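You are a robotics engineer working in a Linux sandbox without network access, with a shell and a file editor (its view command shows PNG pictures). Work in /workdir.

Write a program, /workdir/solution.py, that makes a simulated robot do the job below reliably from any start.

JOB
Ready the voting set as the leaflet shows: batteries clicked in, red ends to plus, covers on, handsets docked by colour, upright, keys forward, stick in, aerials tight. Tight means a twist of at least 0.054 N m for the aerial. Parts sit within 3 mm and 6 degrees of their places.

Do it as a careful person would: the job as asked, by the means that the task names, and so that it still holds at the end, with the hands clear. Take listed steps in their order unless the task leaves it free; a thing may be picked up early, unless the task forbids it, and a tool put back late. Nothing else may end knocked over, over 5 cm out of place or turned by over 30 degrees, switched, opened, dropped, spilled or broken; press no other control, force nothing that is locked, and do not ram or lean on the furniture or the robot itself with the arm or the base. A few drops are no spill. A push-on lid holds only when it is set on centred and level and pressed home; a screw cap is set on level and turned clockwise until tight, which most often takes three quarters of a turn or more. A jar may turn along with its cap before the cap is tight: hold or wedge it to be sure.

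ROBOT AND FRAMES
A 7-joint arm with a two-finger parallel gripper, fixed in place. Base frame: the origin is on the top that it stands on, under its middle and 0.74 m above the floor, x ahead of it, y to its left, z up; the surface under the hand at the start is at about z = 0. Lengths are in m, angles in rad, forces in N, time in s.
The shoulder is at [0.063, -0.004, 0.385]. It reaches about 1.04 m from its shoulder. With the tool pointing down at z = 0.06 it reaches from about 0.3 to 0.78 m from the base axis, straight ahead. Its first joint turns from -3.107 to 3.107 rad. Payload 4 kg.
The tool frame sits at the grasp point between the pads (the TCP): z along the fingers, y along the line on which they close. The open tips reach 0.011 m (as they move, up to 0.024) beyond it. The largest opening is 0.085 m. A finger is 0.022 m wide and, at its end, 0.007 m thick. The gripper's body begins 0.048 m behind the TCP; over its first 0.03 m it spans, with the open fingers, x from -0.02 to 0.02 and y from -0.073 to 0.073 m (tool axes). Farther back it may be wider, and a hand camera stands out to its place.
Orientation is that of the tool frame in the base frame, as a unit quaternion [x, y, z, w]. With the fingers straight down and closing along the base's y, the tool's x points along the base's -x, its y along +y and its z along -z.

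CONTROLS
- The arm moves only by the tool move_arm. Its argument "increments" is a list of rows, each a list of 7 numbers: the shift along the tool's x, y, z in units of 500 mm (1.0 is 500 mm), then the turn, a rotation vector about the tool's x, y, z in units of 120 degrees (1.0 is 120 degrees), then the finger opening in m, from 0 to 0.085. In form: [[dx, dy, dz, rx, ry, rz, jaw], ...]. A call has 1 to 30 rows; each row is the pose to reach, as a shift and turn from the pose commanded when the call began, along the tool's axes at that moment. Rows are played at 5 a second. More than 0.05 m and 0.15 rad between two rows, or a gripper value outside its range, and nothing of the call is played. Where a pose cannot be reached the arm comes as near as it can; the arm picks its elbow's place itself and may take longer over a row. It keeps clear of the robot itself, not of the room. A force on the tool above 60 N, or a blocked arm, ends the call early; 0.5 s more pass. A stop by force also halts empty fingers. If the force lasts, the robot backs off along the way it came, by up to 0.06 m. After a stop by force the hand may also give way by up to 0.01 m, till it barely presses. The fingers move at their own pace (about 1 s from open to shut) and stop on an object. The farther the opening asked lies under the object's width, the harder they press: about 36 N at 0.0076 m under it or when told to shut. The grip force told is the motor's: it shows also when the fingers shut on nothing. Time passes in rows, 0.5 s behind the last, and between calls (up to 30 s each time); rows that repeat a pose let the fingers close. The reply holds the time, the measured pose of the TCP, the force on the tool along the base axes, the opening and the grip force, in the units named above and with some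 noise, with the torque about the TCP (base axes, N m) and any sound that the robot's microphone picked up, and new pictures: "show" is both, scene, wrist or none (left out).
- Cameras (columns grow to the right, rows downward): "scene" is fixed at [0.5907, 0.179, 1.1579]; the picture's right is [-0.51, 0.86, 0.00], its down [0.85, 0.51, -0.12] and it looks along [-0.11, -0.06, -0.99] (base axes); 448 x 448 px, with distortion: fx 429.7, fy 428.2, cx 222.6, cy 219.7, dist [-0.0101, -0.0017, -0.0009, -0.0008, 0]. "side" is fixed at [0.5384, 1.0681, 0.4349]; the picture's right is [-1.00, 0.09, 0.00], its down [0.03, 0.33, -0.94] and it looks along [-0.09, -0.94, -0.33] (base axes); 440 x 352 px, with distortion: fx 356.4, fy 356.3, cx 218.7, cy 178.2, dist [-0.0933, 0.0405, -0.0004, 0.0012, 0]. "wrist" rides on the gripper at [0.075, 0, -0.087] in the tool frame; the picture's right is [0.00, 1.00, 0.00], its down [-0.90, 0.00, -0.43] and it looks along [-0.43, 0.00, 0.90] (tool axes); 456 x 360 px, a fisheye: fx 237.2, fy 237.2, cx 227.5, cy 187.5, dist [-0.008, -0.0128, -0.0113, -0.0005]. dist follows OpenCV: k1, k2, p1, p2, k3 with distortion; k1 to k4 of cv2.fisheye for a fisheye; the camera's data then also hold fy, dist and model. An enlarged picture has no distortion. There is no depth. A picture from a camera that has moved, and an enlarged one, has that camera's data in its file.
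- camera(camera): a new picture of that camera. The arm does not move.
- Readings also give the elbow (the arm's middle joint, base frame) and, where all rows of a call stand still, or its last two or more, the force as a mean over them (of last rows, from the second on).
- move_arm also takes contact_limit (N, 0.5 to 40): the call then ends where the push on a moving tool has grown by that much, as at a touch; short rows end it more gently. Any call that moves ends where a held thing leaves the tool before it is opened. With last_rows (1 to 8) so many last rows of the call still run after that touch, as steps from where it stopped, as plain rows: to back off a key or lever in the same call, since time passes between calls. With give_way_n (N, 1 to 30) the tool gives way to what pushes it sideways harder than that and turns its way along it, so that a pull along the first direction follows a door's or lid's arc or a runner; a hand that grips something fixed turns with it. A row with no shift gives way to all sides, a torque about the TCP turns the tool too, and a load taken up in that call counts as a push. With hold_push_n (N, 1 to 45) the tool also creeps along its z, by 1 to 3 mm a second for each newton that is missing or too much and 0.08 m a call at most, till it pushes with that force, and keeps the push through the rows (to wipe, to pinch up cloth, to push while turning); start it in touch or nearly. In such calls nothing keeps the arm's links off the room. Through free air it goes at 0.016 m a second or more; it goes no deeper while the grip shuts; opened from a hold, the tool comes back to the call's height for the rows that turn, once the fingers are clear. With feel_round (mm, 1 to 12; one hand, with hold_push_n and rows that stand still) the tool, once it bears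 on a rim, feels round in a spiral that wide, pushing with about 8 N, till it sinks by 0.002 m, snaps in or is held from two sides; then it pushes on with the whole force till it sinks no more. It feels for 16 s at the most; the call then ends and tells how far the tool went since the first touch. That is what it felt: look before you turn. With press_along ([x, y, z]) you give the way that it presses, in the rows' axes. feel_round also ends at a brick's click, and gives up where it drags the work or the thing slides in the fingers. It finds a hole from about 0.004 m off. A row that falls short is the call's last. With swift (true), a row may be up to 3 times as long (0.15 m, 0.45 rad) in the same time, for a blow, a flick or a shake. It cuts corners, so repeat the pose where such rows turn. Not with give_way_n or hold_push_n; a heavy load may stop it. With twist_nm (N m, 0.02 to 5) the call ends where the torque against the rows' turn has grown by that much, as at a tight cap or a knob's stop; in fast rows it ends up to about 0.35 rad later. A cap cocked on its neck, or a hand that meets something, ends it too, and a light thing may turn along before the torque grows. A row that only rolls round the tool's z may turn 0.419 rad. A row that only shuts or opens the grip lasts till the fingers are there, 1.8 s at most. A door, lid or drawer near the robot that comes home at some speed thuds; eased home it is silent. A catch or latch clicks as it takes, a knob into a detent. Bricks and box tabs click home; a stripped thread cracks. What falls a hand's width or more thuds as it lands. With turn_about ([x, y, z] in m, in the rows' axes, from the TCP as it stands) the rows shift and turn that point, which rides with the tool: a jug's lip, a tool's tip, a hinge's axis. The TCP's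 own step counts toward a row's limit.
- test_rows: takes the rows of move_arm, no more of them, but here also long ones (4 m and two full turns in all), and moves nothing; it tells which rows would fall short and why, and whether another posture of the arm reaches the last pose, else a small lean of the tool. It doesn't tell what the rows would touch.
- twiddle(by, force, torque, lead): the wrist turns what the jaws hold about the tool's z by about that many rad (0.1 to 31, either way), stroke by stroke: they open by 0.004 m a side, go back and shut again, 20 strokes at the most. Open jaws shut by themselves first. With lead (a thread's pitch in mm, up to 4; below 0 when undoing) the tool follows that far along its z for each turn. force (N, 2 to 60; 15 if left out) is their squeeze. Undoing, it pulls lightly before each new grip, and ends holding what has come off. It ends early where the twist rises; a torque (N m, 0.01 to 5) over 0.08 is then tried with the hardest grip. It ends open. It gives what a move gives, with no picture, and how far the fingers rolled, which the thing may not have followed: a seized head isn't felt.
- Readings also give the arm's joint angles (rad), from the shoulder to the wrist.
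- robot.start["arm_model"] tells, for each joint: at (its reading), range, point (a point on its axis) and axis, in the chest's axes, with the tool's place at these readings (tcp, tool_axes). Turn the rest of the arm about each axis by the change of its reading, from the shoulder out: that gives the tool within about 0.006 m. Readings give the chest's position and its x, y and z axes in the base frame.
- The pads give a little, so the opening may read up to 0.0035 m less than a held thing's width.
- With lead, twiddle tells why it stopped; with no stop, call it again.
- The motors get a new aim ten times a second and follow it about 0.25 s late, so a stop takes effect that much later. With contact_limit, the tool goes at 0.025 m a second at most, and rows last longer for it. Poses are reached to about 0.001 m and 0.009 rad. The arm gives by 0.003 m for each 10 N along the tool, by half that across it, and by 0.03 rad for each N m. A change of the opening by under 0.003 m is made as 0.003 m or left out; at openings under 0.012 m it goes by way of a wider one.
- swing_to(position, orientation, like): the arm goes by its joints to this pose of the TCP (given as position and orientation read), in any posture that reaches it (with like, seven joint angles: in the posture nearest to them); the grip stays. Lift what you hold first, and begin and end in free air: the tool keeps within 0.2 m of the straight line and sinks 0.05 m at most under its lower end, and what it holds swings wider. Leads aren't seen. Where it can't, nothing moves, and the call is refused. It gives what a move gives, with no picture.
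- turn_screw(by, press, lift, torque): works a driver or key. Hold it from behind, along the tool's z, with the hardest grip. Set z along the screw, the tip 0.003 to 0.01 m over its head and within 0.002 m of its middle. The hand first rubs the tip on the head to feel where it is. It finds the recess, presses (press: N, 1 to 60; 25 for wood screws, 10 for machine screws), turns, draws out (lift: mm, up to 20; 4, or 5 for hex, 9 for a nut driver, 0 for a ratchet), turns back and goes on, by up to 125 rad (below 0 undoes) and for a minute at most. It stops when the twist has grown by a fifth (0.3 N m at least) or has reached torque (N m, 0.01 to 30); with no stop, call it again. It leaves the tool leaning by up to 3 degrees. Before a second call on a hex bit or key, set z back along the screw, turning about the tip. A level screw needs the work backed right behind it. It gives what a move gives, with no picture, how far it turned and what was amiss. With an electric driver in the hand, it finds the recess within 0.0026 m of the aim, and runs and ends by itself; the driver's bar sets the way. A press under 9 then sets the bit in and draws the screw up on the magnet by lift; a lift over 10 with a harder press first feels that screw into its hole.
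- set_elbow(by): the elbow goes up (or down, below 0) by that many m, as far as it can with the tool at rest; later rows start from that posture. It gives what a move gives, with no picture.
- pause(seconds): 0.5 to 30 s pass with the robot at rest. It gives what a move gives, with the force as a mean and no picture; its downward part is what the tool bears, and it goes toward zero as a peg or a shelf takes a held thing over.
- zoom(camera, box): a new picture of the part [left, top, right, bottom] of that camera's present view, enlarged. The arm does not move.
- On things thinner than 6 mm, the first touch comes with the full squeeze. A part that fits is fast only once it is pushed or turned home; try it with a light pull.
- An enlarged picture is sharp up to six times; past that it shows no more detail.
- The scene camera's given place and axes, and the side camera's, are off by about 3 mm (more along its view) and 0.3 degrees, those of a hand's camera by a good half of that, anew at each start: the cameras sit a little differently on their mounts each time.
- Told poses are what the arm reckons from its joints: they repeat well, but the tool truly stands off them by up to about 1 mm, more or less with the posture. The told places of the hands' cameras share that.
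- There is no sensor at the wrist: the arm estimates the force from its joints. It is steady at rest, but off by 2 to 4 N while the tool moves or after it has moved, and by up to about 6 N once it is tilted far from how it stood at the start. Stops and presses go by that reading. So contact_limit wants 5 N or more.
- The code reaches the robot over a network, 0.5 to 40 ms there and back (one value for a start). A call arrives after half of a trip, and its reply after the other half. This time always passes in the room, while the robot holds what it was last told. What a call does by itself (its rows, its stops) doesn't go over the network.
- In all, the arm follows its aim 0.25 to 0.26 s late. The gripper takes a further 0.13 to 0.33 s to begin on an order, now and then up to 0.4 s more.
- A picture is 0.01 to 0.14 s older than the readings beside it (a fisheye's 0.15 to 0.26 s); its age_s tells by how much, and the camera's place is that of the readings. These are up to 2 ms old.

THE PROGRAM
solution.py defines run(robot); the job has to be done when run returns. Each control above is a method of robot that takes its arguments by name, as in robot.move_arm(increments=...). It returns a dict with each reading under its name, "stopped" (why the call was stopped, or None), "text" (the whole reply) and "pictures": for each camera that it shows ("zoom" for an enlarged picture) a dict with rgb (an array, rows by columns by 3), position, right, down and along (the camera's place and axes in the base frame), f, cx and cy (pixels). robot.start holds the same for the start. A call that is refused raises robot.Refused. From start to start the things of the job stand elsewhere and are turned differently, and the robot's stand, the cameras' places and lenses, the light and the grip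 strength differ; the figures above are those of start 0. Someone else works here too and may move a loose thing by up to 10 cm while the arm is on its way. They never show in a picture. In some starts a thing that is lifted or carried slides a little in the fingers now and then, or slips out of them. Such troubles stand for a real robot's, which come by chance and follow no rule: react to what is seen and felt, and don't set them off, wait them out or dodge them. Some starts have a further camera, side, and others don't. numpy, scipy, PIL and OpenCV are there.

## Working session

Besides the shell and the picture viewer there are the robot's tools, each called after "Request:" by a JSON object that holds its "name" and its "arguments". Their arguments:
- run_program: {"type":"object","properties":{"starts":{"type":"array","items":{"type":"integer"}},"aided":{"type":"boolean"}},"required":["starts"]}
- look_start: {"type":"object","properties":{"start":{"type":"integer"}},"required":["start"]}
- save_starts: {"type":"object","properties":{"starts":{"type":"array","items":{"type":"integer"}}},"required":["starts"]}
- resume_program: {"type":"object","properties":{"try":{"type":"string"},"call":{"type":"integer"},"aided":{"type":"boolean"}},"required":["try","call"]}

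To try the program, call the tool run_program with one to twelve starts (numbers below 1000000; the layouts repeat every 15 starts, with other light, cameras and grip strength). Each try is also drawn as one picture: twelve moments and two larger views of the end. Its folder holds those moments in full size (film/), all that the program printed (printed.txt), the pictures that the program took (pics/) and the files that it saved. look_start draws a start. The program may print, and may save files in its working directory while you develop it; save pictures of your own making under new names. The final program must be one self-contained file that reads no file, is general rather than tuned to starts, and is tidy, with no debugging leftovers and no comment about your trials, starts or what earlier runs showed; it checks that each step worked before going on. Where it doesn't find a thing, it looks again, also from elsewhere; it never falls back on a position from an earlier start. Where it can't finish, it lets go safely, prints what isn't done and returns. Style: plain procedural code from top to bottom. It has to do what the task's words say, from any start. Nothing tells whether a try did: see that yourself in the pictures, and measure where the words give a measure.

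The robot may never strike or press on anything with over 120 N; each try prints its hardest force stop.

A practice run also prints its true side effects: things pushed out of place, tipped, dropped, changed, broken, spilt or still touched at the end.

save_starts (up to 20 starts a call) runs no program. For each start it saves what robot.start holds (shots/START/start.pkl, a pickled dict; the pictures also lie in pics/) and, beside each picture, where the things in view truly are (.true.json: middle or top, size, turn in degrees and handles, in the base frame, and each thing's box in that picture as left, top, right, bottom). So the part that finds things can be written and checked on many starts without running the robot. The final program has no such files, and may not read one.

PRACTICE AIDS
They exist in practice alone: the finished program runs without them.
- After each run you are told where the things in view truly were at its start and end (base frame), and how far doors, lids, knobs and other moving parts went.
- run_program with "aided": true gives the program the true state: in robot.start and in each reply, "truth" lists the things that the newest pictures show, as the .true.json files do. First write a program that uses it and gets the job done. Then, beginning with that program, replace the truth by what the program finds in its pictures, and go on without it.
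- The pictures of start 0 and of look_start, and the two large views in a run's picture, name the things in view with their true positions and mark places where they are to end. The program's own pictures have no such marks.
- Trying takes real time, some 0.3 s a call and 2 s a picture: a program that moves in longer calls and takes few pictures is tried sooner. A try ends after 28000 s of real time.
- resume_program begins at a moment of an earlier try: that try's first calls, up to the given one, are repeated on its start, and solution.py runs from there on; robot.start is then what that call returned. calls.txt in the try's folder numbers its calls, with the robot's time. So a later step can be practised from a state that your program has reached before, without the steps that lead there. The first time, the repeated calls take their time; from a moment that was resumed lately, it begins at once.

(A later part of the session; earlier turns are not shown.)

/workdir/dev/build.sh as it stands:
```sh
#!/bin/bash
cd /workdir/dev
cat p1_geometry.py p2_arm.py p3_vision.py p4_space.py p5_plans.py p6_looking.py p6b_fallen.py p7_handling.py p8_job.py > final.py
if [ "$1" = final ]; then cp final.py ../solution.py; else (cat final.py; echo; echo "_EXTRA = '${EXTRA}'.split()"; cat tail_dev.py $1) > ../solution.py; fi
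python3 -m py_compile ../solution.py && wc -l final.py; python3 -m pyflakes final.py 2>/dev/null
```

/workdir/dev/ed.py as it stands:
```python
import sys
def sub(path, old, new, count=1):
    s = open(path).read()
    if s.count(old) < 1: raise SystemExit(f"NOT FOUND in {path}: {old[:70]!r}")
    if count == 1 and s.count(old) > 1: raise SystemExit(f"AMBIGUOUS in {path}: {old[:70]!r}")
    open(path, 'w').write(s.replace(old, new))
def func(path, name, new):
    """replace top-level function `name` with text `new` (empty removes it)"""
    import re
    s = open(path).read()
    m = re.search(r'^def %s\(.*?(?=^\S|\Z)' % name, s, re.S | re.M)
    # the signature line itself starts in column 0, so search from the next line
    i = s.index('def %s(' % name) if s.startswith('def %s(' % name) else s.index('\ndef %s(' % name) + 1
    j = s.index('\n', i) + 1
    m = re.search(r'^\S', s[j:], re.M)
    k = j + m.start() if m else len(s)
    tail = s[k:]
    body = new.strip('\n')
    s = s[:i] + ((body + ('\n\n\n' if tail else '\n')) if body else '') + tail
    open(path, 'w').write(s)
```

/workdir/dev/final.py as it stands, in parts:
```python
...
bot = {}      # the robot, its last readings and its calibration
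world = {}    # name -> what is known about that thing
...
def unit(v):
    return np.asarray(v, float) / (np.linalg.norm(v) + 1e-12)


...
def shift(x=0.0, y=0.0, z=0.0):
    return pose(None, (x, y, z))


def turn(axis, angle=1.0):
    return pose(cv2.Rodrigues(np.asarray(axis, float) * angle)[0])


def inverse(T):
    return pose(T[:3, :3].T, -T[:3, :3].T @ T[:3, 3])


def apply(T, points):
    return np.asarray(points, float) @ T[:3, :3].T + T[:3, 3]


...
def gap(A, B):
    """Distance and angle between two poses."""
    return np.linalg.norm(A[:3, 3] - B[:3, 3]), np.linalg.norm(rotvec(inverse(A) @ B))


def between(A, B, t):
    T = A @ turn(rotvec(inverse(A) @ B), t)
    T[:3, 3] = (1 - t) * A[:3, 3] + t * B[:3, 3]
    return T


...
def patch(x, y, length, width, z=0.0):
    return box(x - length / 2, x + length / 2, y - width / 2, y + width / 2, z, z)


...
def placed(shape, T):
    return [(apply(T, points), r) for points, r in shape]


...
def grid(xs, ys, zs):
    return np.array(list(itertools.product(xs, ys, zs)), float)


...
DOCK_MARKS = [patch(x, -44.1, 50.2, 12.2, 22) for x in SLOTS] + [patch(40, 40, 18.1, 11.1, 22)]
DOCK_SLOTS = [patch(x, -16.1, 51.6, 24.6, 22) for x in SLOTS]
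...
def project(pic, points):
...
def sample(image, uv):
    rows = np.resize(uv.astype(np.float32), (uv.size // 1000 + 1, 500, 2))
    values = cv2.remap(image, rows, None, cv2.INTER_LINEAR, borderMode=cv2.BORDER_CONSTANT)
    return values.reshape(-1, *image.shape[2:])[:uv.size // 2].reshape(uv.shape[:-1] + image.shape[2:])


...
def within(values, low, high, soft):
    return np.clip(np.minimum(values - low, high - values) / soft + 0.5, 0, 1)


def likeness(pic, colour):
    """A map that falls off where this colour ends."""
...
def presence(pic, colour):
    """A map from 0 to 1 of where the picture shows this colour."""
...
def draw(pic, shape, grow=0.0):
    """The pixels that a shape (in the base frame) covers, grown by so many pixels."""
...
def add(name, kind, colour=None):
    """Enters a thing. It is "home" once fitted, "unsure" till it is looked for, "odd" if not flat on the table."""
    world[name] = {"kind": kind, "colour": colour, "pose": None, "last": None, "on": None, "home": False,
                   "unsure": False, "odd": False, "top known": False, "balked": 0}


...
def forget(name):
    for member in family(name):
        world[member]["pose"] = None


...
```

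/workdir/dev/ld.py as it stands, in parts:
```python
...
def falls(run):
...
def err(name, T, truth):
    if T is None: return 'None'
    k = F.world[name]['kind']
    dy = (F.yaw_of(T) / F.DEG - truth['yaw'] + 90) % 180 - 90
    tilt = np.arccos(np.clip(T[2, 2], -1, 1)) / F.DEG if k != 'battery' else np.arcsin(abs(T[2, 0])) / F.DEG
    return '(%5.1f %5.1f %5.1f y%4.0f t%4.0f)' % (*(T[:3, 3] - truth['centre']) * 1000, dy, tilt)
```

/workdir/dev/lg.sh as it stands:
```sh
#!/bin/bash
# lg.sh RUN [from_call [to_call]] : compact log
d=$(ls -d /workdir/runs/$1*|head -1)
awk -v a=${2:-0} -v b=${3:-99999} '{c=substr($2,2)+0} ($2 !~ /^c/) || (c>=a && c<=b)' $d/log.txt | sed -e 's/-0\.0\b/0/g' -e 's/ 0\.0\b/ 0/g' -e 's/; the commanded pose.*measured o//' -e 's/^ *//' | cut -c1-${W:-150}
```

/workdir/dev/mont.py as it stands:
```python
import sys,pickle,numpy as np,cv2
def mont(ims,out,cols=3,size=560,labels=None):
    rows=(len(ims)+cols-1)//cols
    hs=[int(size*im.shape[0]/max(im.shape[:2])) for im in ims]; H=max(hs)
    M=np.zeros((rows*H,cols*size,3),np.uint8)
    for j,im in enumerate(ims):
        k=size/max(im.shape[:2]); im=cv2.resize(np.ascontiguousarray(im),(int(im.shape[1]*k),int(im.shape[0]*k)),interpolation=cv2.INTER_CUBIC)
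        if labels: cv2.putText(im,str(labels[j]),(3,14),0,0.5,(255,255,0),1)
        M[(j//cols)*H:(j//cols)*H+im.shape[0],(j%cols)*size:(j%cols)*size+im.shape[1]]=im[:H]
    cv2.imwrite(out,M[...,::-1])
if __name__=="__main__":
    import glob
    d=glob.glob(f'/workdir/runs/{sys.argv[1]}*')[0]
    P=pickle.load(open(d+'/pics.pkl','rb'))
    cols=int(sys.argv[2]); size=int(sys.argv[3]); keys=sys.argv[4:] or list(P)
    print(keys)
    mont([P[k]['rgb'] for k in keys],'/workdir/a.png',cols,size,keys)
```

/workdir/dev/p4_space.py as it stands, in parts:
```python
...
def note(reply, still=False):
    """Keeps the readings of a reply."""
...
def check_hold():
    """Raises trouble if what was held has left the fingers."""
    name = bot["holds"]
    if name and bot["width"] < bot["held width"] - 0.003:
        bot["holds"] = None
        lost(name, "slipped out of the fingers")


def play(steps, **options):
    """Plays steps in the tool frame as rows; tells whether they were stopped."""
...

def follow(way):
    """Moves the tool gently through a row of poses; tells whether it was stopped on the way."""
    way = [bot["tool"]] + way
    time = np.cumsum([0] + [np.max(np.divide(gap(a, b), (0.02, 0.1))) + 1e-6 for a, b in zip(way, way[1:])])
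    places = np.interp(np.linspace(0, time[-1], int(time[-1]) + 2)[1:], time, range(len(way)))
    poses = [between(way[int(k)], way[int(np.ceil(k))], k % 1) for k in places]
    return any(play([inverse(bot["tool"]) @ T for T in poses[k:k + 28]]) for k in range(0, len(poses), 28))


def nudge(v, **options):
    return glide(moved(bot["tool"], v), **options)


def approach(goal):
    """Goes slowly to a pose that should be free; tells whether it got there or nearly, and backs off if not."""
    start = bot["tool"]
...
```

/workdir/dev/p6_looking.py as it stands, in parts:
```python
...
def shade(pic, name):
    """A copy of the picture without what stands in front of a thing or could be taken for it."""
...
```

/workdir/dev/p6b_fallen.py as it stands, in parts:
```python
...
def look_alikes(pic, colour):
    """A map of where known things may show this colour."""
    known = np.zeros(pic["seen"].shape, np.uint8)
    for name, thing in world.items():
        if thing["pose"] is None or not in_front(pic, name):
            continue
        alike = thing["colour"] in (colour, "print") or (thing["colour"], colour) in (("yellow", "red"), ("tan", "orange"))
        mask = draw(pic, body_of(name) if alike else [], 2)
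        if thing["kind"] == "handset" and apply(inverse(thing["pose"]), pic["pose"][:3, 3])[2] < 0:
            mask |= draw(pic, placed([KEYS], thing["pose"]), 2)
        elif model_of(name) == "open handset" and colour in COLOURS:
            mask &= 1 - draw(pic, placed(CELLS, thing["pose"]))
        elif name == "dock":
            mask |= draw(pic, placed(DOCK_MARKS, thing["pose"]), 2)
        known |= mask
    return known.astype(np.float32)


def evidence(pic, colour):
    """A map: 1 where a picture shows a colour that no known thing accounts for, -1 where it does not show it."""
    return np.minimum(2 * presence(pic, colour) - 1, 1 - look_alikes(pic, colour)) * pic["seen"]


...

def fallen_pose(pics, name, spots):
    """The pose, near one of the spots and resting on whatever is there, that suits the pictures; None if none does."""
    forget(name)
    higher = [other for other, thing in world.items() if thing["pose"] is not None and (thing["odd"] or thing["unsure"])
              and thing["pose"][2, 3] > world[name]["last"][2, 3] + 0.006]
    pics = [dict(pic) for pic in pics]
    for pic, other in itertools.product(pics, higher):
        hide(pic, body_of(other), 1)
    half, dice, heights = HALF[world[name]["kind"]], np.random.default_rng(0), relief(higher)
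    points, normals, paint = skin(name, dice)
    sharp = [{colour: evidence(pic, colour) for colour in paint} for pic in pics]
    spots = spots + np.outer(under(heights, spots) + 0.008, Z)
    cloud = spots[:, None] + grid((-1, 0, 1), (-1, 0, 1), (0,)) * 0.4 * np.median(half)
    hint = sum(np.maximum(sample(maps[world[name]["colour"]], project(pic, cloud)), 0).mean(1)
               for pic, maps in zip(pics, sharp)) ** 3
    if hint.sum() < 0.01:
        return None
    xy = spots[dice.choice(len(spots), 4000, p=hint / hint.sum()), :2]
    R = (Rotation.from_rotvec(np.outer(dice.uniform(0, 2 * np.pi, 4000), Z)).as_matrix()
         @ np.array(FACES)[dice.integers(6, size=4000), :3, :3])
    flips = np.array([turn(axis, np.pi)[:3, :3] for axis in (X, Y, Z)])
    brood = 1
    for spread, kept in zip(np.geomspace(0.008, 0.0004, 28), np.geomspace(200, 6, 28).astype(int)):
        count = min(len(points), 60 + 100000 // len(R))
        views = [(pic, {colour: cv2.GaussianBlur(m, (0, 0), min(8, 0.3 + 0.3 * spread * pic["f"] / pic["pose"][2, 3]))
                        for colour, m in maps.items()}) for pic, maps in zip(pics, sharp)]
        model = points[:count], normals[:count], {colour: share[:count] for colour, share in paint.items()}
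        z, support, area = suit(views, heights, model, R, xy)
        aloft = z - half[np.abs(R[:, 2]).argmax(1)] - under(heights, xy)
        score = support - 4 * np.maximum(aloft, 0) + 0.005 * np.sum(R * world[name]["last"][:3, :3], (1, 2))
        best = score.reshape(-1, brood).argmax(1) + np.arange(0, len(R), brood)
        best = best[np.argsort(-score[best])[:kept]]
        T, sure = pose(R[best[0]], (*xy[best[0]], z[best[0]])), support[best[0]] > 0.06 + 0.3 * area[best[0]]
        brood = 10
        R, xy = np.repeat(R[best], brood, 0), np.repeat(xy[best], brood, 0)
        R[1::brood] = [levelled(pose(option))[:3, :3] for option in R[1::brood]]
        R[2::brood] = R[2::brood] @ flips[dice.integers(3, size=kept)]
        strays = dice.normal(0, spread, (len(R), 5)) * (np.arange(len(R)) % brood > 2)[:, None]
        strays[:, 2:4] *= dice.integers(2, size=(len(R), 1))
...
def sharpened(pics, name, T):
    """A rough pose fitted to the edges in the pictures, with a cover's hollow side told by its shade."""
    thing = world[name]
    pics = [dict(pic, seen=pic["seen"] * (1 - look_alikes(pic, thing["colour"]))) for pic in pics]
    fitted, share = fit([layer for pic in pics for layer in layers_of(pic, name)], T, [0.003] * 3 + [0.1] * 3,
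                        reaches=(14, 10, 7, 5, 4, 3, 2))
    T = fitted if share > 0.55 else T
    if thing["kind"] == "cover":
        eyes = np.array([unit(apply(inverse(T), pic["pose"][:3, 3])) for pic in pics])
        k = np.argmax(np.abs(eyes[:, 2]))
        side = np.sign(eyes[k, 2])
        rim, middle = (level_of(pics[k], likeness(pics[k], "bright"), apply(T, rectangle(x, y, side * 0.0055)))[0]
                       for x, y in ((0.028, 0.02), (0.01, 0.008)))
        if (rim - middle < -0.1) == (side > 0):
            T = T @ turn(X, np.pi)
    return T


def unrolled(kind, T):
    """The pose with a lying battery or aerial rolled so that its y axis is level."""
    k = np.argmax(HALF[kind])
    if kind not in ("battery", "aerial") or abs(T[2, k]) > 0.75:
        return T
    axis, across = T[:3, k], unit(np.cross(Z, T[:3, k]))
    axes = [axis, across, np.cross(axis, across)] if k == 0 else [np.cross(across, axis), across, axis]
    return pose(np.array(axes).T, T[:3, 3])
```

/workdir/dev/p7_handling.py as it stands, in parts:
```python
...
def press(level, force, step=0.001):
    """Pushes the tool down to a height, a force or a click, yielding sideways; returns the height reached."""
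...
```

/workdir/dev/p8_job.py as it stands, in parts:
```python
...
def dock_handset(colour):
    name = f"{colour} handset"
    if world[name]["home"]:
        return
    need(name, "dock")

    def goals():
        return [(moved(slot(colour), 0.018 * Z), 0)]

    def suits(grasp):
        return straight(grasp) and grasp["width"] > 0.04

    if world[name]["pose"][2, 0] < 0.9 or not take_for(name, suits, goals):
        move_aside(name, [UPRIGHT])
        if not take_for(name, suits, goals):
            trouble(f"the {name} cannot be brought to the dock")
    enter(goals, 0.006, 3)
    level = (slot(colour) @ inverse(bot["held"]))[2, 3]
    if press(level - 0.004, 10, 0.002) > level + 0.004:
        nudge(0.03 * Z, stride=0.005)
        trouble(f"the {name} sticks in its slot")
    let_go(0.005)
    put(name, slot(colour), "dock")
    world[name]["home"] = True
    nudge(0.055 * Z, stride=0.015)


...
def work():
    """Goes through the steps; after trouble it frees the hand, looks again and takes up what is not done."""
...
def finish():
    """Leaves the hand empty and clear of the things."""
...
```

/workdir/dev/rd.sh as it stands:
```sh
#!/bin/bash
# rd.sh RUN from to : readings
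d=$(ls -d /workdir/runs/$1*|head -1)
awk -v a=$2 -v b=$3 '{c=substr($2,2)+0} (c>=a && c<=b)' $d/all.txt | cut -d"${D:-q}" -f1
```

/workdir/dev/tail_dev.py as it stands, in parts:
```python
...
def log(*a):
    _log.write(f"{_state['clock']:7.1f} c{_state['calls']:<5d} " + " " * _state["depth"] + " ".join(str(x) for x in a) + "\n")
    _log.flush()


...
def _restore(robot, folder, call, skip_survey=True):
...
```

```bash
cd /workdir/dev && grep -h -B2 -E "followed.*(-1.62|-1.11|0.96, 1.74)" ../runs/029*/log.txt | cut -c1-140; ./lg.sh 029_start3 355 480 | cut -c1-150
```

```text
  986.8 c830    line_up fn
  986.8 c830     low way len 0.04 top 0.128 0.5s q [-1.58, 1.26, -0.46, 1.33, -0.27, 1.39, 2.46]
  994.1 c832     followed miss 0.0009 q [-1.83, 1.52, -1.11, 1.32, 0.33, 1.39, 1.96]
--
  516.8 c416    line_up fn
  516.8 c416     low way len 0.57 top 0.087 0.3s q [1.5, 1.08, 0.41, 1.74, 0.28, 0.93, -2.48]
  523.9 c418     followed miss 0.0008 q [1.8, 1.29, 0.96, 1.74, -0.35, 0.96, -1.89]
--
  963.4 c813    line_up fn
  963.4 c813     low way len 0.13 top 0.087 0.4s q [-1.54, 1.34, -0.45, 1.35, -0.29, 1.29, 2.49]
  974.3 c815     followed miss 0.0009 q [-1.86, 1.94, -1.62, 1.33, 0.88, 1.56, 1.61]
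419.7 c360   !! stopped in row 4: the held thing left the toolne [] z 75.0 F [0.4, -1.3, -1.0] w 0.006
421.2 c361   trouble the battery 1 slipped out of the fingers
422.9 c362  survey
430.9 c369   fallen f027 battery 1 [650.5 112.8 7.1 -80.8 46.8 -46.0] yaw -60 tilt 90 truth ([0.65, 0.111, 0.007], -59.0, 2) 0.9s
430.9 c369   overview f028
430.9 c369   examine battery 1
448.8 c377    fallen f029 battery 1 [649.9 111.4 7.2 -82.9 47.9 -45.0] yaw -59 tilt 92 truth ([0.65, 0.111, 0.007], -59.0, 2) 1.5s
448.8 c377  take battery 1 fn
455.2 c382   locate f030 battery 1 d [0.2 -0.5 0.3 0 0 0] share 0.82 at [650.0 111.1 7.4 0 0 -59.3]
464.0 c389   trouble the battery 1 was not between the fingers
464.0 c389  survey
470.0 c396   fallen f031 battery 1 [742.4 156.2 7.1 19.1 140.4 96.8] yaw 165 tilt 111 truth ([0.742, 0.155, 0.007], 165.0, 83) 0.9s
470.0 c396   overview f032
470.0 c396   examine battery 1
488.2 c404    fallen f033 battery 1 [741.5 154.9 6.9 -23.9 -178.4 0] yaw 165 tilt 180 truth ([0.742, 0.155, 0.007], 165.0, 83) 1.5s
488.2 c404  take battery 1 fn
488.2 c404  move_aside battery 1 list
488.2 c404   take battery 1 fn
497.9 c409    locate f034 battery 1 d [0.2 0.4 0.3 0 0 0.3] share 0.82 at [742.4 155.1 7.4 0 0 164.7]
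507.2 c416    -> {pitch=0.000 offset=-0.009 width=0.014 opening=0.030 cost=0.303 total=0.340}
507.2 c416   set_down [670.0 130.0 7.1 0 0 150.0]
507.2 c416    line_up fn
507.2 c416     low way len 0.07 top 0.089 0.3s q [0.21, 1.07, -0.01, 1.15, 0.02, 0.93, -0.76]
508.8 c417     followed miss 0.0009 q [0.23, 1.06, 0.02, 1.16, -0.02, 0.92, -0.74]
509.8 c419     regard f035 battery 1 d [0.2 0 -0.1 0 0.3 0] share 0.88 at [669.8 130.3 66.1 -0.6 0.1 149.8]
509.8 c420     -> [670.0 130.0 7.1 0 0 150.0]
515.2 c424    press 0.0126 3
518.7 c429     -> 0.0291
518.7 c429    let_go
520.2 c430     -> battery 1
521.9 c431  take battery 1 fn
523.8 c435   locate f036 battery 1 d [0.3 0.5 0.3 0 0 -0.3] share 0.87 at [671.3 131.0 7.4 0 0 149.6]
532.8 c442   -> {pitch=0.000 offset=0.000 width=0.014 opening=0.030 cost=0.002 total=0.206}
532.8 c442  line_up fn blue handset
532.8 c442   low way len 0.37 top 0.102 0.3s q [0.81, 0.83, -0.01, 1.7, 0, 0.62, 1.8]
540.5 c444   followed miss 0.0008 q [0.41, 0.97, -0.69, 1.68, 0.8, 0.8, 1.15]
541.5 c446   regard f037 battery 1 d [0.4 0.2 0 0 1.1 0] share 0.60 at [394.2 358.4 79.5 0.2 1.2 -29.9]
541.5 c448   top lead 0.72
541.5 c448   locate f038 blue handset d [1.3 0.4 0.1 0 0 -0.4] share 1.00 at [387.3 351.5 11.9 0 0 -30.3]
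541.5 c448   -> [394.5 357.8 19.9 0 0 -30.3]
541.5 c448  feel_in [395.7 357.1 22.9 -1.9 -6.8 -30.3] 0.0035
548.3 c453   press 0.0443 3.5000
551.9 c458    -> 0.0448
554.8 c460  press 0.0380 2
556.2 c462   -> 0.0403
556.2 c462  let_go 0.0030
557.3 c463   -> battery 1
557.3 c463  press_home [0.3909, 0.3603, 0.0233] 0.0040
561.6 c468   press 0.0392 47 0.0030
565.1 c473    -> 0.0396
566.1 c474  trouble the battery 1 did not click in
566.1 c474  survey
```

```bash
cd /workdir/dev && ./lg.sh 029_start3 474 510 | cut -c1-150; ./rd.sh 029_start3 456 474; grep -n "def enter" -A14 p7_handling.py | head -20
```

```text
566.1 c474  trouble the battery 1 did not click in
566.1 c474  survey
571.7 c481   fallen f039 battery 1 [387.3 345.4 31.9 -59.6 57.7 31.5] yaw -9 tilt 82 truth ([0.384, 0.349, 0.015], -30.0, 30) 0.9s
571.7 c481   overview f040
571.7 c481   examine battery 1
588.5 c488    fallen f041 battery 1 [384.4 349.1 15.0 -87.7 23.8 -23.8] yaw -30 tilt 90 truth ([0.384, 0.349, 0.015], -30.0, 30) 1.4s
593.7 c493  top lead nan
593.7 c493  locate f042 blue handset d [0 0.1 0.6 0 0 0] share 1.00 at [377.5 342.7 12.1 0 0 -30.0]
593.7 c493  press_home [0.3846, 0.349, 0.0235] 0.0040
600.8 c500   press 0.0394 47 0.0030
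603.0 c503    !!  ['heard: snap'] z 42.9 F [1.1, -0.7, 4.9] w 0
604.4 c505    -> 0.0424
605.3 c506  take orange cover fn
605.3 c506  move_aside orange cover list
605.3 c506   take orange cover fn
550.5 c456 [392.3 358.9 46.4 44.8 166.1 -3.3] F [0.0, 1.2, 0.9] M [-0.11, 0.0, 0.05] w 0.014 27.0 
551.2 c457 [392.2 358.8 46.5 44.8 166.1 -3.3] F [-0.1, 0.8, 1.0] M [-0.06, 0.0, 0.05] w 0.014 27.7 
551.9 c458 [392.6 358.7 44.8 44.8 166.1 -3.3] F [-0.3, 0.9, 1.0] M [-0.01, 0.03, 0.04] w 0.014 27.3 
553.4 c459 [389.4 360.9 44.6 44.9 166.3 -3.8] F [0.6, -1.0, 0.0] M [0.3, -0.07, 0.14] w 0.014 27.2 
554.8 c460 [389.7 360.7 41.0 46.7 173.4 0.0] F [0.4, 0.2, 0.2] M [0.18, 0.05, -0.04] w 0.014 27.2 
555.5 c461 [389.2 359.9 40.3 46.6 173.1 -0.2] F [0.3, 0.9, 0.0] M [0.04, 0.04, -0.08] w 0.014 27.2 
556.2 c462 [389.3 360.0 40.3 46.7 173.2 -0.2] F [-0.1, 0.4, 2.7] M [0.03, 0.04, -0.07] w 0.014 27.3 
557.3 c463 [389.4 360.2 39.9 46.9 173.3 -0.9] F [0.9, 1.3, 2.0] M [0.08, 0.06, -0.15] w 0.02 0.1 
558.0 c464 [389.6 360.4 58.7 46.9 173.3 -0.9] F [1.3, -0.5, -1.4] M [0.14, 0.19, 0.04] w 0.02 0.0 
559.1 c465 [389.7 360.5 58.7 46.9 173.3 -0.7] F [1.1, -0.6, -1.4] M [0.14, 0.15, 0.01] w 0.0 30.5 
559.8 c466 [390.8 359.7 55.2 47.0 173.6 0.4] F [0.3, 0.4, 0.2] M [-0.07, 0.21, 0.11] w 0.0 31.1 
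560.7 c467 [391.0 359.8 50.3 46.9 173.5 1.1] F [0.6, 0.3, 0.6] M [-0.06, 0.18, 0.02] w 0.0 31.0 
561.6 c468 [391.0 359.9 50.3 -46.9 -173.4 -0.5] F [1.0, -0.1, -0.3] M [0.1, 0.27, -0.04] w 0.0 30.8 
562.3 c469 [391.8 360.6 48.1 -46.9 -173.4 -0.5] F [0.6, 0.2, 3.3] M [0.07, 0.04, -0.03] w 0.0 30.8 
563.0 c470 [392.3 361.5 46.4 -46.9 -173.5 -0.7] F [1.3, 0.2, 5.9] M [0.17, -0.11, -0.03] w 0.0 30.6 
563.7 c471 [391.3 359.5 40.7 -46.9 -173.4 -0.5] F [0.9, 0.6, 0.7] M [0.1, 0.1, 0.06] w 0.0 30.5 
564.5 c472 [390.8 360.1 39.7 -46.9 -173.4 -0.5] F [1.0, 0.6, 2.2] M [0.15, 0.09, 0.09] w 0.0 30.9 
565.1 c473 [390.8 360.1 39.6 -46.9 -173.5 -0.4] F [0.8, 0.2, 3.4] M [0.15, 0.09, 0.09] w 0.0 31.1 
566.1 c474 [391.0 359.9 91.3 -46.7 -173.5 -0.7] F [0.0, 0.1, -1.3] M [0.01, -0.05, -0.16] w 0.0 30.3 
127:def enter(goals, depth, width, force=3.5):
128-    """Sets the held thing into its opening in the dock, measuring afresh while it does not go in; returns its pose."""
129-    for _ in range(3):
130-        goal = line_up(goals, "dock")
131-        lower_to(goal, 0.02)
132-        locate("dock", goal[:3, 3])
133-        goal = min(goals(), key=lambda option: gap(option[0], goal)[1])[0]
134-        if feel_in(goal, depth, width, force):
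135-            return goal
136-    trouble(f"the {bot['holds']} does not go in")
137-
138-
139-def tuck_in(goal, ahead):
140-    """Lowers the held thing into a recess front end first, slides it against the end wall and levels it.
141-
```

```bash
cd /workdir/dev && python3 - <<'E'
from ed import *
func('p4_space.py', 'follow', '''
def follow(way):
    """Moves the tool gently through a row of poses, with the elbow kept up; tells whether it was stopped on the way."""
    way = [bot["tool"]] + way
    time = np.cumsum([0] + [np.max(np.divide(gap(a, b), (0.02, 0.1))) + 1e-6 for a, b in zip(way, way[1:])])
    places = np.interp(np.linspace(0, time[-1], int(time[-1]) + 2)[1:], time, range(len(way)))
    poses = [between(way[int(k)], way[int(np.ceil(k))], k % 1) for k in places]
    for k in range(0, len(poses), 14):
        if play([inverse(bot["tool"]) @ T for T in poses[k:k + 14]]):
            return True
        if abs(bot["joints"][2]) > 0.5:
            note(bot["robot"].set_elbow(by=0.3))
            check_hold()
    return False
''')
sub('p8_job.py', 'if press(level - 0.004, 10, 0.002) > level + 0.004:', 'if press(level - 0.004, 10, 0.002) > level + 0.009:')
func('p6b_fallen.py', 'evidence', '''
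def evidence(pic, colour, distance_off):
    """A map: 1 where a picture shows a colour that no known thing accounts for, -1 where it does not show it.

    White and dark count only in narrow patches that stand out from what is round them.
    """
    shown = presence(pic, colour)
    if colour in ("white", "dark"):
        window = np.ones((int(0.032 * pic["f"] / distance_off),) * 2, np.uint8)
        shown = shown * within(cv2.morphologyEx(likeness(pic, colour), cv2.MORPH_TOPHAT, window), 0.15, 9, 0.1)
    return np.minimum(2 * shown - 1, 1 - look_alikes(pic, colour)) * pic["seen"]
''')
sub('p6b_fallen.py', '''    sharp = [{colour: evidence(pic, colour) for colour in paint} for pic in pics]
''', '''    sharp = [{colour: evidence(pic, colour, np.linalg.norm(spots - pic["pose"][:3, 3], axis=1).min())
              for colour in paint} for pic in pics]
    if world["leaflet"]["pose"] is not None:
        x, y, _ = apply(inverse(world["leaflet"]["pose"]), spots).T
        spots = spots[y < np.where(np.abs(x) < 0.22, 0.02, 0.25)]
''')
sub('p6b_fallen.py', '''            T = T @ turn(X, np.pi)
    return T
''', '''            T = T @ turn(X, np.pi)
    if thing["kind"] == "stick" and abs(T[2, 2]) < 0.75:
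        T = max(T, T @ shift(z=0.0113) @ turn(X, np.pi), key=lambda option: sum(plug_mark(pic, option) for pic in pics))
    return T


def plug_mark(pic, T):
    """How much the place of a lying stick's plug differs in colour from what lies on either side of it."""
    across = unit(np.cross(T[:3, 2], pic["pose"][:3, 3] - T[:3, 3]))
    line = apply(T, grid((0,), (0,), np.linspace(-0.021, -0.016, 5)))
    left, middle, right = (sample(np.log(pic["image"] + 5), project(pic, line + side * across)).mean(0)
                           for side in (-0.011, 0, 0.011))
    return min(np.linalg.norm(middle - left), np.linalg.norm(middle - right))
''')
sub('p6b_fallen.py', '''"""A rough pose fitted to the edges in the pictures, with a cover's hollow side told by its shade."""''',
 '''"""A rough pose fitted to the edges in the pictures, and turned over as a cover's hollow or a stick's plug says."""''')
sub('p6b_fallen.py', '''        elif name == "dock":
            mask |= draw(pic, placed(DOCK_MARKS, thing["pose"]), 2)
''', '''        elif name == "dock":
            mask &= 1 - draw(pic, placed([patch(0, 0, 262, 112, 22)], thing["pose"]))
            mask |= draw(pic, placed(DOCK_MARKS + DOCK_SLOTS, thing["pose"]), 2)
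''')
E
./build.sh && cat > t_fall.py <<'E'
from ld import *
import time
kinds = sys.argv[1].split(',')
for run in sys.argv[2:]:
    seen = set()
    for pics, name, spots, truth in falls(run):
        if not any(k in name for k in kinds): continue
        key = (name, len(pics), str(truth and truth['centre']))
        if key in seen: continue
        seen.add(key)
        t0 = time.time()
        T = F.fallen_pose(pics, name, spots)
        s = ''
        if T is not None and len(pics) > 1:
            T2 = F.unrolled(F.world[name]['kind'], F.sharpened(pics, name, T)); s = err(name, T2, truth) + ' zaxis %s' % np.round(T2[:3, 2], 2)
        print(run[-10:], name, len(pics), truth and (truth['centre'], truth['yaw'], truth['tilt']), err(name, T, truth), s, '%.1fs' % (time.time() - t0))
E
python3 t_fall.py stick 029_start0 029_start2 029_start3
```

```text
2312 final.py
python3.13: can't open file '/workdir/dev/t_fall.py': [Errno 2] No such file or directory
```

```bash
cd /workdir/dev && echo "true" >> build.sh; cat > t_fall.py <<'E'
from ld import *
import time
kinds = sys.argv[1].split(',')
for run in sys.argv[2:]:
    seen = set()
    for pics, name, spots, truth in falls(run):
        if not any(k in name for k in kinds): continue
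        key = (name, len(pics), str(truth and truth['centre']))
        if key in seen: continue
        seen.add(key)
        t0 = time.time()
        T = F.fallen_pose(pics, name, spots)
        s = ''
        if T is not None and len(pics) > 1:
            T2 = F.unrolled(F.world[name]['kind'], F.sharpened(pics, name, T)); s = err(name, T2, truth) + ' zaxis %s' % np.round(T2[:3, 2], 2)
        print(run[-10:], name, len(pics), truth and (truth['centre'], truth['yaw'], truth['tilt']), err(name, T, truth), s, '%.1fs' % (time.time() - t0))
E
python3 t_fall.py stick 029_start0 029_start2 029_start3
```

```text
029_start0 stick 1 ([0.269, -0.377, 0.01], -96.0, 90) (-160.3 377.7   2.0 y -18 t  74)  0.7s
029_start2 stick 1 ([0.415, 0.195, 0.005], -150.0, 90) (  0.4  -0.5   4.0 y  -4 t  78)  0.7s
029_start2 stick 2 ([0.415, 0.195, 0.005], -150.0, 90) ( -5.0   9.2   0.1 y   1 t  88) ( -0.1  -0.3  -1.6 y  -0 t  89) zaxis [-0.5   0.87  0.01] 1.1s
029_start2 stick 1 ([0.381, 0.19, 0.005], -90.0, 90) (  1.1   0.5   3.8 y  -4 t  79)  0.7s
029_start2 stick 2 ([0.381, 0.19, 0.005], -90.0, 90) (-10.4   1.0   0.5 y   0 t  88) (  0.1   0.2  -0.6 y  -0 t  90) zaxis [-1.  0.  0.] 1.0s
029_start2 stick 1 ([0.41, 0.19, 0.023], 179.0, 180) ( -0.6   0.7   0.1 y  -0 t   2)  0.7s
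029_start3 stick 1 ([0.429, 0.176, 0.005], 0.0, 90) (  4.3  -3.3  12.4 y  23 t  54)  0.8s
```

```bash
cd /workdir/dev && python3 - <<'E'
from ed import *
sub('p6b_fallen.py', '''    if world["leaflet"]["pose"] is not None:
        x, y, _ = apply(inverse(world["leaflet"]["pose"]), spots).T
        spots = spots[y < np.where(np.abs(x) < 0.22, 0.02, 0.25)]
''', '''    spots = spots[open_ground(spots)]
''')
sub('p6b_fallen.py', '''def fallen_pose(''', '''def open_ground(spots):
    """Which of the spots lie neither in the robot's foot nor under the leaflet nor in the wall behind it."""
    free = np.linalg.norm(spots[:, :2], axis=1) > 0.13
    if world["leaflet"]["pose"] is not None:
        x, y, _ = apply(inverse(world["leaflet"]["pose"]), spots).T
        free &= y < np.where(np.abs(x) < 0.22, 0.02, 0.25)
    return free


def fallen_pose(''')
sub('p6b_fallen.py', '''        score = support - 4 * np.maximum(aloft, 0) + 0.005 * np.sum(R * world[name]["last"][:3, :3], (1, 2))
''', '''        score = support - 4 * np.maximum(aloft, 0) - 0.3 * np.linalg.norm(xy - last[:2, 3], axis=1)
        score += 0.005 * np.sum(R * last[:3, :3], (1, 2))
''')
sub('p6b_fallen.py', '''    forget(name)
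    higher = [other for other, thing in world.items() if thing["pose"] is not None and (thing["odd"] or thing["unsure"])
              and thing["pose"][2, 3] > world[name]["last"][2, 3] + 0.006]
''', '''    forget(name)
    last = world[name]["last"]
    higher = [other for other, thing in world.items() if thing["pose"] is not None and (thing["odd"] or thing["unsure"])
              and thing["pose"][2, 3] > last[2, 3] + 0.006]
''')
sub('p6b_fallen.py', '''    if hint.sum() < 0.01:
''', '''    if np.sum(hint) < 0.01:
''')
E
./build.sh; python3 t_fall.py stick,battery,cover,handset 029_start0 029_start2 029_start3
```

```text
2321 final.py
029_start0 green handset 1 ([0.093, -0.207, 0.012], -114.0, 0) (  4.6   4.8   1.1 y   1 t   4)  0.9s
029_start0 green handset 2 ([0.093, -0.207, 0.012], -114.0, 0) (  1.1  -1.0  -1.0 y  -0 t   0) (  1.1  -1.4  -1.4 y  -1 t   1) zaxis [ 0.01 -0.02  1.  ] 1.2s
029_start0 battery 1 1 ([0.383, 0.121, 0.007], 74.0, 113) (  1.7   0.6   0.5 y  -1 t   1)  0.8s
029_start0 battery 1 2 ([0.383, 0.121, 0.007], 74.0, 113) (  0.7   0.4   0.1 y   0 t   0) (  0.4  -0.4  -0.4 y  -0 t   0) zaxis [0.   0.01 1.  ] 1.2s
029_start0 orange handset 1 ([0.19, -0.39, 0.062], -150.0, 90) (  0.0   2.6  -0.3 y -39 t  91)  0.6s
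029_start0 orange handset 2 ([0.19, -0.39, 0.062], -150.0, 90) (  0.9  -0.1  -0.5 y -58 t  90) (  0.5  -0.2   0.1 y -49 t  90) zaxis [-0.87 -0.5   0.01] 1.0s
029_start0 stick 1 ([0.269, -0.377, 0.01], -96.0, 90) (  4.1   8.6  11.5 y -30 t  32)  0.7s
029_start2 battery 6 1 ([0.344, 0.359, 0.007], 101.0, 2) ( -0.9  -0.8   0.6 y  -0 t   2)  0.8s
029_start2 battery 6 2 ([0.344, 0.359, 0.007], 101.0, 2) (  0.1   1.2   0.3 y  -1 t   1) (  0.1  -0.1  -0.8 y  -1 t   1) zaxis [ 0.   -0.02  1.  ] 1.1s
029_start2 battery 1 1 ([0.316, 0.285, 0.007], 26.0, 3) ( -1.4  -1.2  -0.1 y  -1 t   0)  0.8s
029_start2 battery 1 2 ([0.316, 0.285, 0.007], 26.0, 3) ( -0.8  -0.0   0.0 y  -0 t   0) ( -0.7  -0.4  -1.2 y  -0 t   1) zaxis [0.02 0.01 1.  ] 1.1s
029_start2 battery 4 1 ([0.578, 0.483, 0.007], -73.0, 84) ( -3.5  -0.9   2.5 y   4 t   6)  0.6s
029_start2 battery 4 2 ([0.578, 0.483, 0.007], -73.0, 84) (  0.3  -0.4  -0.1 y   1 t   0) (  0.3  -0.4  -0.8 y  -0 t   7) zaxis [ 0.04 -0.12  0.99] 1.0s
029_start2 stick 1 ([0.415, 0.195, 0.005], -150.0, 90) (  0.3  -0.6   4.2 y  -5 t  76)  0.6s
029_start2 stick 2 ([0.415, 0.195, 0.005], -150.0, 90) (  0.8  -1.0   0.4 y   0 t  86) ( -0.1  -0.3  -1.6 y  -0 t  89) zaxis [-0.5   0.87  0.02] 0.9s
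029_start2 stick 1 ([0.381, 0.19, 0.005], -90.0, 90) (  1.2   0.6   3.9 y  -4 t  76)  0.7s
029_start2 stick 2 ([0.381, 0.19, 0.005], -90.0, 90) (-10.5   1.0   0.9 y   0 t  86) (  0.1   0.2  -0.6 y  -0 t  90) zaxis [-1.    0.01 -0.  ] 1.1s
029_start2 stick 1 ([0.41, 0.19, 0.023], 179.0, 180) ( -0.7   0.8   0.1 y   1 t   2)  0.7s
029_start3 battery 1 1 ([0.65, 0.111, 0.007], -59.0, 2) (  0.4   1.6   2.3 y  -0 t   6)  0.8s
029_start3 battery 1 2 ([0.65, 0.111, 0.007], -59.0, 2) (  0.1   0.1   0.1 y  -1 t   1) (  0.1   0.3   0.1 y  -0 t   1) zaxis [ 0.   -0.01  1.  ] 1.1s
029_start3 battery 1 1 ([0.742, 0.155, 0.007], 165.0, 83) (  0.8   1.4   0.0 y   1 t   0)  0.8s
029_start3 battery 1 2 ([0.742, 0.155, 0.007], 165.0, 83) (  0.1  -0.2   0.1 y  -1 t   0) (  0.1  -0.2   0.5 y  -0 t   1) zaxis [-0.01  0.    1.  ] 1.1s
029_start3 battery 1 1 ([0.384, 0.349, 0.015], -30.0, 30) (  3.9  -4.6  17.0 y  22 t  64)  0.8s
029_start3 battery 1 2 ([0.384, 0.349, 0.015], -30.0, 30) (  0.4   0.1   0.0 y  -1 t   0) (  0.5  -0.1   0.1 y  -0 t   0) zaxis [-0.  0.  1.] 1.1s
029_start3 orange cover 1 ([0.558, 0.412, 0.006], 92.0, 0) (  1.0   1.7  -0.7 y  -0 t   0)  0.7s
029_start3 orange cover 2 ([0.558, 0.412, 0.006], 92.0, 0) ( -0.1   0.6  -0.2 y   0 t   1) (  0.1   0.6  -0.5 y  -0 t   1) zaxis [-0.02 -0.01  1.  ] 1.0s
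029_start3 green handset 1 ([0.351, -0.291, 0.062], -120.0, 90) (  0.3   1.9  -0.2 y  86 t  90)  0.7s
029_start3 green handset 2 ([0.351, -0.291, 0.062], -120.0, 90) (  0.3   0.8  -0.5 y -34 t  90) (  0.2   0.8  -0.4 y  63 t  90) zaxis [-0.5  -0.87 -0.  ] 1.0s
029_start3 stick 1 ([0.429, 0.176, 0.005], 0.0, 90) (  4.1  -3.1  12.4 y  22 t  54)  0.7s
```

```bash
cd /workdir/dev && cat >> tail_dev.py <<'E'


def _auto(robot, skip_survey=True):
    import glob
    now = robot.start
    for path in sorted(glob.glob("/workdir/runs/*/all.txt")):
        for line in open(path):
            w = line.replace("[", " ").split()
            if len(w) > 4 and abs(float(w[0]) - now["clock"]) < 0.06 and np.abs(np.array(w[2:5], float) / 1000 - now["position"]).max() < 0.001:
                _restore(robot, path.split("/")[-2], int(w[1][1:]), skip_survey)
                log("RESUMED", path, w[1])
                return
    raise Exception("no such moment")


def _resume(robot):
    _auto(robot)
    left = work()
    finish()
    print("Not done:", left)
E
./build.sh; ./lg.sh 029_start0 965 972; ./lg.sh 029_start3 990 996; ./lg.sh 029_start2 930 938
```

```text
2321 final.py
1144.2 c969   -> 0.1417
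1144.2 c969  let_go 0.0050
1145.8 c970   -> blue handset
1147.3 c971  take stick fn
1161.2 c993   -> 0.1415
1161.2 c993  let_go 0.0050
1162.3 c994   -> blue handset
1163.7 c995  take stick fn
1083.2 c935   -> 0.1411
1083.2 c935  let_go 0.0050
1084.3 c936   -> blue handset
1085.7 c937  take stick fn
```

Request:
{"name": "resume_program", "arguments": {"try": "029_start0", "call": 971, "aided": true}}

```text
start 0: the program ran to its end; ended at 1612 s after 184 calls; force stops 0; side effects: none; picture: runs/031_start0/film.png
truly, at the start (base frame, m): voting dock middle [0.385, -0.044, 0.027], turned -134.0 degrees; blue voting handset middle [0.234, 0.08, 0.012], turned 129.0 degrees; green voting handset middle [0.123, -0.135, 0.012], turned -114.0 degrees; orange voting handset middle [0.316, 0.168, 0.012], turned 9.0 degrees; battery middle [0.668, 0.247, 0.007], turned -132.0 degrees; battery middle [0.626, 0.201, 0.007], turned 114.0 degrees; blue battery cover middle [0.815, 0.184, 0.006], turned -168.0 degrees; battery middle [0.557, 0.448, 0.007], turned -89.0 degrees; battery middle [0.425, 0.395, 0.007], turned 67.0 degrees; green battery cover middle [0.536, 0.131, 0.006], turned -140.0 degrees; battery middle [0.53, -0.037, 0.007], turned -110.0 degrees; battery middle [0.391, 0.286, 0.007], turned 140.0 degrees; orange battery cover middle [0.612, 0.069, 0.006], turned -119.0 degrees; aerial middle [0.231, -0.161, 0.05], turned -127.0 degrees; aerial middle [0.171, -0.241, 0.05], turned -127.0 degrees; receiver stick middle [0.201, -0.201, 0.035], turned -127.0 degrees
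truly, at the end (base frame, m): voting dock middle [0.385, -0.044, 0.027], turned -134.0 degrees; blue voting handset middle [0.43, 0.024, 0.083], turned -46.0 degrees; green voting handset middle [0.373, -0.034, 0.083], turned -47.0 degrees; orange voting handset middle [0.318, -0.091, 0.083], turned -47.0 degrees; battery middle [0.38, -0.027, 0.086], turned -134.0 degrees; battery middle [0.368, -0.04, 0.086], turned -134.0 degrees; blue battery cover middle [0.434, 0.02, 0.086], turned -106.0 degrees; battery middle [0.424, 0.017, 0.086], turned 46.0 degrees; battery middle [0.324, -0.085, 0.086], turned 71.0 degrees; green battery cover middle [0.378, -0.038, 0.086], turned -135.0 degrees; battery middle [0.436, 0.03, 0.086], turned -139.0 degrees; battery middle [0.312, -0.098, 0.086], turned 46.0 degrees; orange battery cover middle [0.322, -0.095, 0.086], turned 45.0 degrees; aerial middle [0.497, 0.011, 0.091], turned -86.0 degrees; aerial middle [0.334, -0.158, 0.091], turned -41.0 degrees; receiver stick middle [0.386, -0.101, 0.058], turned -134.0 degrees
Not done: []
```

```bash
cd /workdir/dev && W=135 ./lg.sh 031_start0 | grep -v -E "^[0-9.]+ c[0-9]+ +(->|let_go|followed|low way)" | cut -d' ' -f2-
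```

```text
c971   RESUMED /workdir/runs/029_start0/all.txt c971
c971   take stick fn
c978    locate f001 stick d [2.1 3.0 0.5 0 0 0.1] share 0.81 at [202.5 -202.4 35.5 0 0 -126.5]
c985   line_up fn dock
c988    regard f002 stick d [0.2 -0.6 -0.3 -0.1 0 0] share 0.66 at [387.3 -101.0 123.9 -0.1 0.1 -133.8]
c990    locate f003 dock d [0.2 -0.9 -0.9 0 0 0.1] share 0.99 at [385.4 -44.0 22.2 0 0 -133.8]
c995   locate f004 dock d [0.1 -0.9 -0.5 0 0 0] share 0.90 at [384.7 -43.5 21.7 0 0 -133.7]
c995   feel_in [385.9 -100.0 63.2 0 0 -133.7] 0.0035 2.5000 11
c999    press 0.0874 11
c1007   !! stopped in row 5: it sank and bears again, or is held from two sides [] z 87.5 F [2.5, 1.4, 2.2] w 0.0188
c1008   press 0.0874 9
c1008  press 0.0795 20 0.0020
c1012   !!  ['heard: snap'] z 82.3 F [2.7, 1.5, 10.0] w 0.0188
c1016  take aerial 1 fn
c1016  move_aside aerial 1 list
c1016   take aerial 1 fn
c1022    locate f005 aerial 1 d [2.0 1.6 0.1 0 0.1 0.2] share 0.79 at [231.2 -161.4 49.6 0.1 0.1 -126.4]
c1028   set_down [350.0 -290.0 45.5 0 0 -120.0]
c1028    line_up fn
c1031     regard f006 aerial 1 d [-0.2 -0.1 0.3 -0.1 -0.2 0] share 0.82 at [349.5 -291.1 105.4 -0.2 -0.2 -120.4]
c1038    press 0.0694 3
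c1044  take aerial 1 fn
c1048   locate f007 aerial 1 d [0.2 -0.5 0.3 0.4 -0.1 -0.3] share 0.89 at [349.3 -291.1 45.8 0.1 -0.5 -120.3]
c1054  line_up fn dock
c1058   regard f008 aerial 1 d [0.3 -0.2 0.3 -0.2 0 0] share 0.60 at [496.1 12.0 156.0 0 0.2 -88.9]
c1060   locate f009 dock d [-0.2 1.4 0.2 0 0 -0.2] share 0.60 at [385.8 -44.3 22.0 0 0 -133.9]
c1066  locate f010 dock d [0.0 -0.1 0 0 0 0.1] share 0.98 at [385.7 -44.2 22.0 0 0 -133.8]
c1066  feel_in [497.0 11.1 95.5 0 0 -88.8] 0.0030 2.5000 3.5000
c1072   press 0.1373 3.5000
c1077  press 0.1333 3
c1081  !!  ['fingers rolled: 14.992'] z 134.6 F [1.4, 1.3, 0.8] w 0.0176
c1082  !! the twist at the wrist rose to the torque asked for ['fingers rolled: 9.46'] z 134.1 F [1.1, 1.6, 0.6] w 0.0172
c1083  !! the twist at the wrist rose to the torque asked for ['fingers rolled: 0.035'] z 134.0 F [0.5, 1.7, 0.4] w 0.0172
c1085  take aerial 2 fn
c1085  move_aside aerial 2 list
c1085   take aerial 2 fn
c1093    locate f011 aerial 2 d [2.1 1.4 0.1 0 0.1 0.1] share 0.80 at [171.4 -241.7 49.6 0.1 0.1 -126.5]
c1100   set_down [230.0 -370.0 45.5 0 0 -120.0]
c1100    line_up fn
c1103     regard f012 aerial 2 d [-0.1 0.1 0.5 -0.2 -0.3 0] share 0.82 at [230.3 -369.4 106.2 -0.4 0.1 -120.1]
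c1109    press 0.0689 3
c1113  take aerial 2 fn
c1117   locate f013 aerial 2 d [0.2 -0.6 0.3 0.4 -0.2 0.1] share 0.85 at [229.5 -369.7 45.8 0 -0.6 -119.9]
c1124  line_up fn dock
c1127   regard f014 aerial 2 d [0.6 -0.4 -0.1 -0.3 0 0] share 0.66 at [334.2 -159.0 154.5 -0.3 0.3 -44.1]
c1129   locate f015 dock d [-0.1 -3.5 0 0 0 0] share 0.86 at [383.3 -41.7 22.0 0 0 -133.8]
c1137  locate f016 dock d [0.3 3.3 0.2 0 0 0.1] share 0.67 at [385.5 -44.2 22.1 0 0 -133.7]
c1137  feel_in [335.0 -157.9 95.6 0 0 -43.7] 0.0030 2.5000 3.5000
c1140   press 0.1376 3.5000
c1146  press 0.1336 3
c1149  !!  ['fingers rolled: 14.992'] z 135.4 F [0.8, 1.3, 0.5] w 0.0176
c1150  !! the twist at the wrist rose to the torque asked for ['fingers rolled: 9.687'] z 134.0 F [1.5, 1.1, 2.4] w 0.0172
c1151  !! the twist at the wrist rose to the torque asked for ['fingers rolled: 0.035'] z 134.0 F [2.5, 0.6, 1.0] w 0.0172
c1155  end
```

Request:
{"name": "resume_program", "arguments": {"try": "029_start3", "call": 995, "aided": true}}

```text
start 3: the program ran to its end; ended at 1672 s after 273 calls; force stops 0; side effects: none; picture: runs/032_start3/film.png
truly, at the start (base frame, m): voting dock middle [0.46, -0.028, 0.027], turned 35.0 degrees; blue voting handset middle [0.286, 0.04, 0.012], turned -74.0 degrees; green voting handset middle [0.183, -0.053, 0.012], turned -132.0 degrees; orange voting handset middle [0.386, 0.138, 0.012], turned -62.0 degrees; battery middle [0.602, 0.069, 0.007], turned -54.0 degrees; battery middle [0.455, 0.403, 0.007], turned 177.0 degrees; blue battery cover middle [0.784, 0.194, 0.006], turned 87.0 degrees; battery middle [0.35, 0.273, 0.007], turned -50.0 degrees; battery middle [0.547, 0.393, 0.007], turned -178.0 degrees; green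 battery cover middle [0.562, 0.154, 0.006], turned -116.0 degrees; battery middle [0.428, 0.283, 0.007], turned -141.0 degrees; battery middle [0.679, 0.175, 0.007], turned -170.0 degrees; orange battery cover middle [0.734, 0.29, 0.006], turned 79.0 degrees; aerial middle [0.238, -0.186, 0.05], turned -124.0 degrees; aerial middle [0.183, -0.269, 0.05], turned -124.0 degrees; receiver stick middle [0.211, -0.228, 0.035], turned -124.0 degrees
truly, at the end (base frame, m): voting dock middle [0.459, -0.027, 0.027], turned 35.0 degrees; blue voting handset middle [0.403, -0.087, 0.083], turned 144.0 degrees; green voting handset middle [0.469, -0.041, 0.083], turned 147.0 degrees; orange voting handset middle [0.534, 0.005, 0.083], turned 125.0 degrees; battery middle [0.41, -0.081, 0.086], turned -145.0 degrees; battery middle [0.476, -0.035, 0.086], turned -145.0 degrees; blue battery cover middle [0.399, -0.082, 0.086], turned -45.0 degrees; battery middle [0.541, 0.01, 0.086], turned -146.0 degrees; battery middle [0.395, -0.091, 0.086], turned 35.0 degrees; green battery cover middle [0.466, -0.036, 0.086], turned -63.0 degrees; battery middle [0.526, 0.0, 0.086], turned -152.0 degrees; battery middle [0.462, -0.045, 0.086], turned 35.0 degrees; orange battery cover middle [0.531, 0.01, 0.086], turned -69.0 degrees; aerial middle [0.293, -0.237, 0.046], turned -124.0 degrees; aerial middle [0.339, -0.059, 0.091], turned -8.0 degrees; receiver stick middle [0.47, 0.028, 0.058], turned 34.0 degrees
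the left aerial: the aerial 2 slipped out of the fingers
the right aerial: no further aerial has been found
the right aerial: no further aerial has been found
the right aerial: no further aerial has been found
the right aerial: no further aerial has been found
the right aerial: no further aerial has been found
the right aerial: no further aerial has been found
the right aerial: no further aerial has been found
the right aerial: no further aerial has been found
Not done: ['the right aerial']
```

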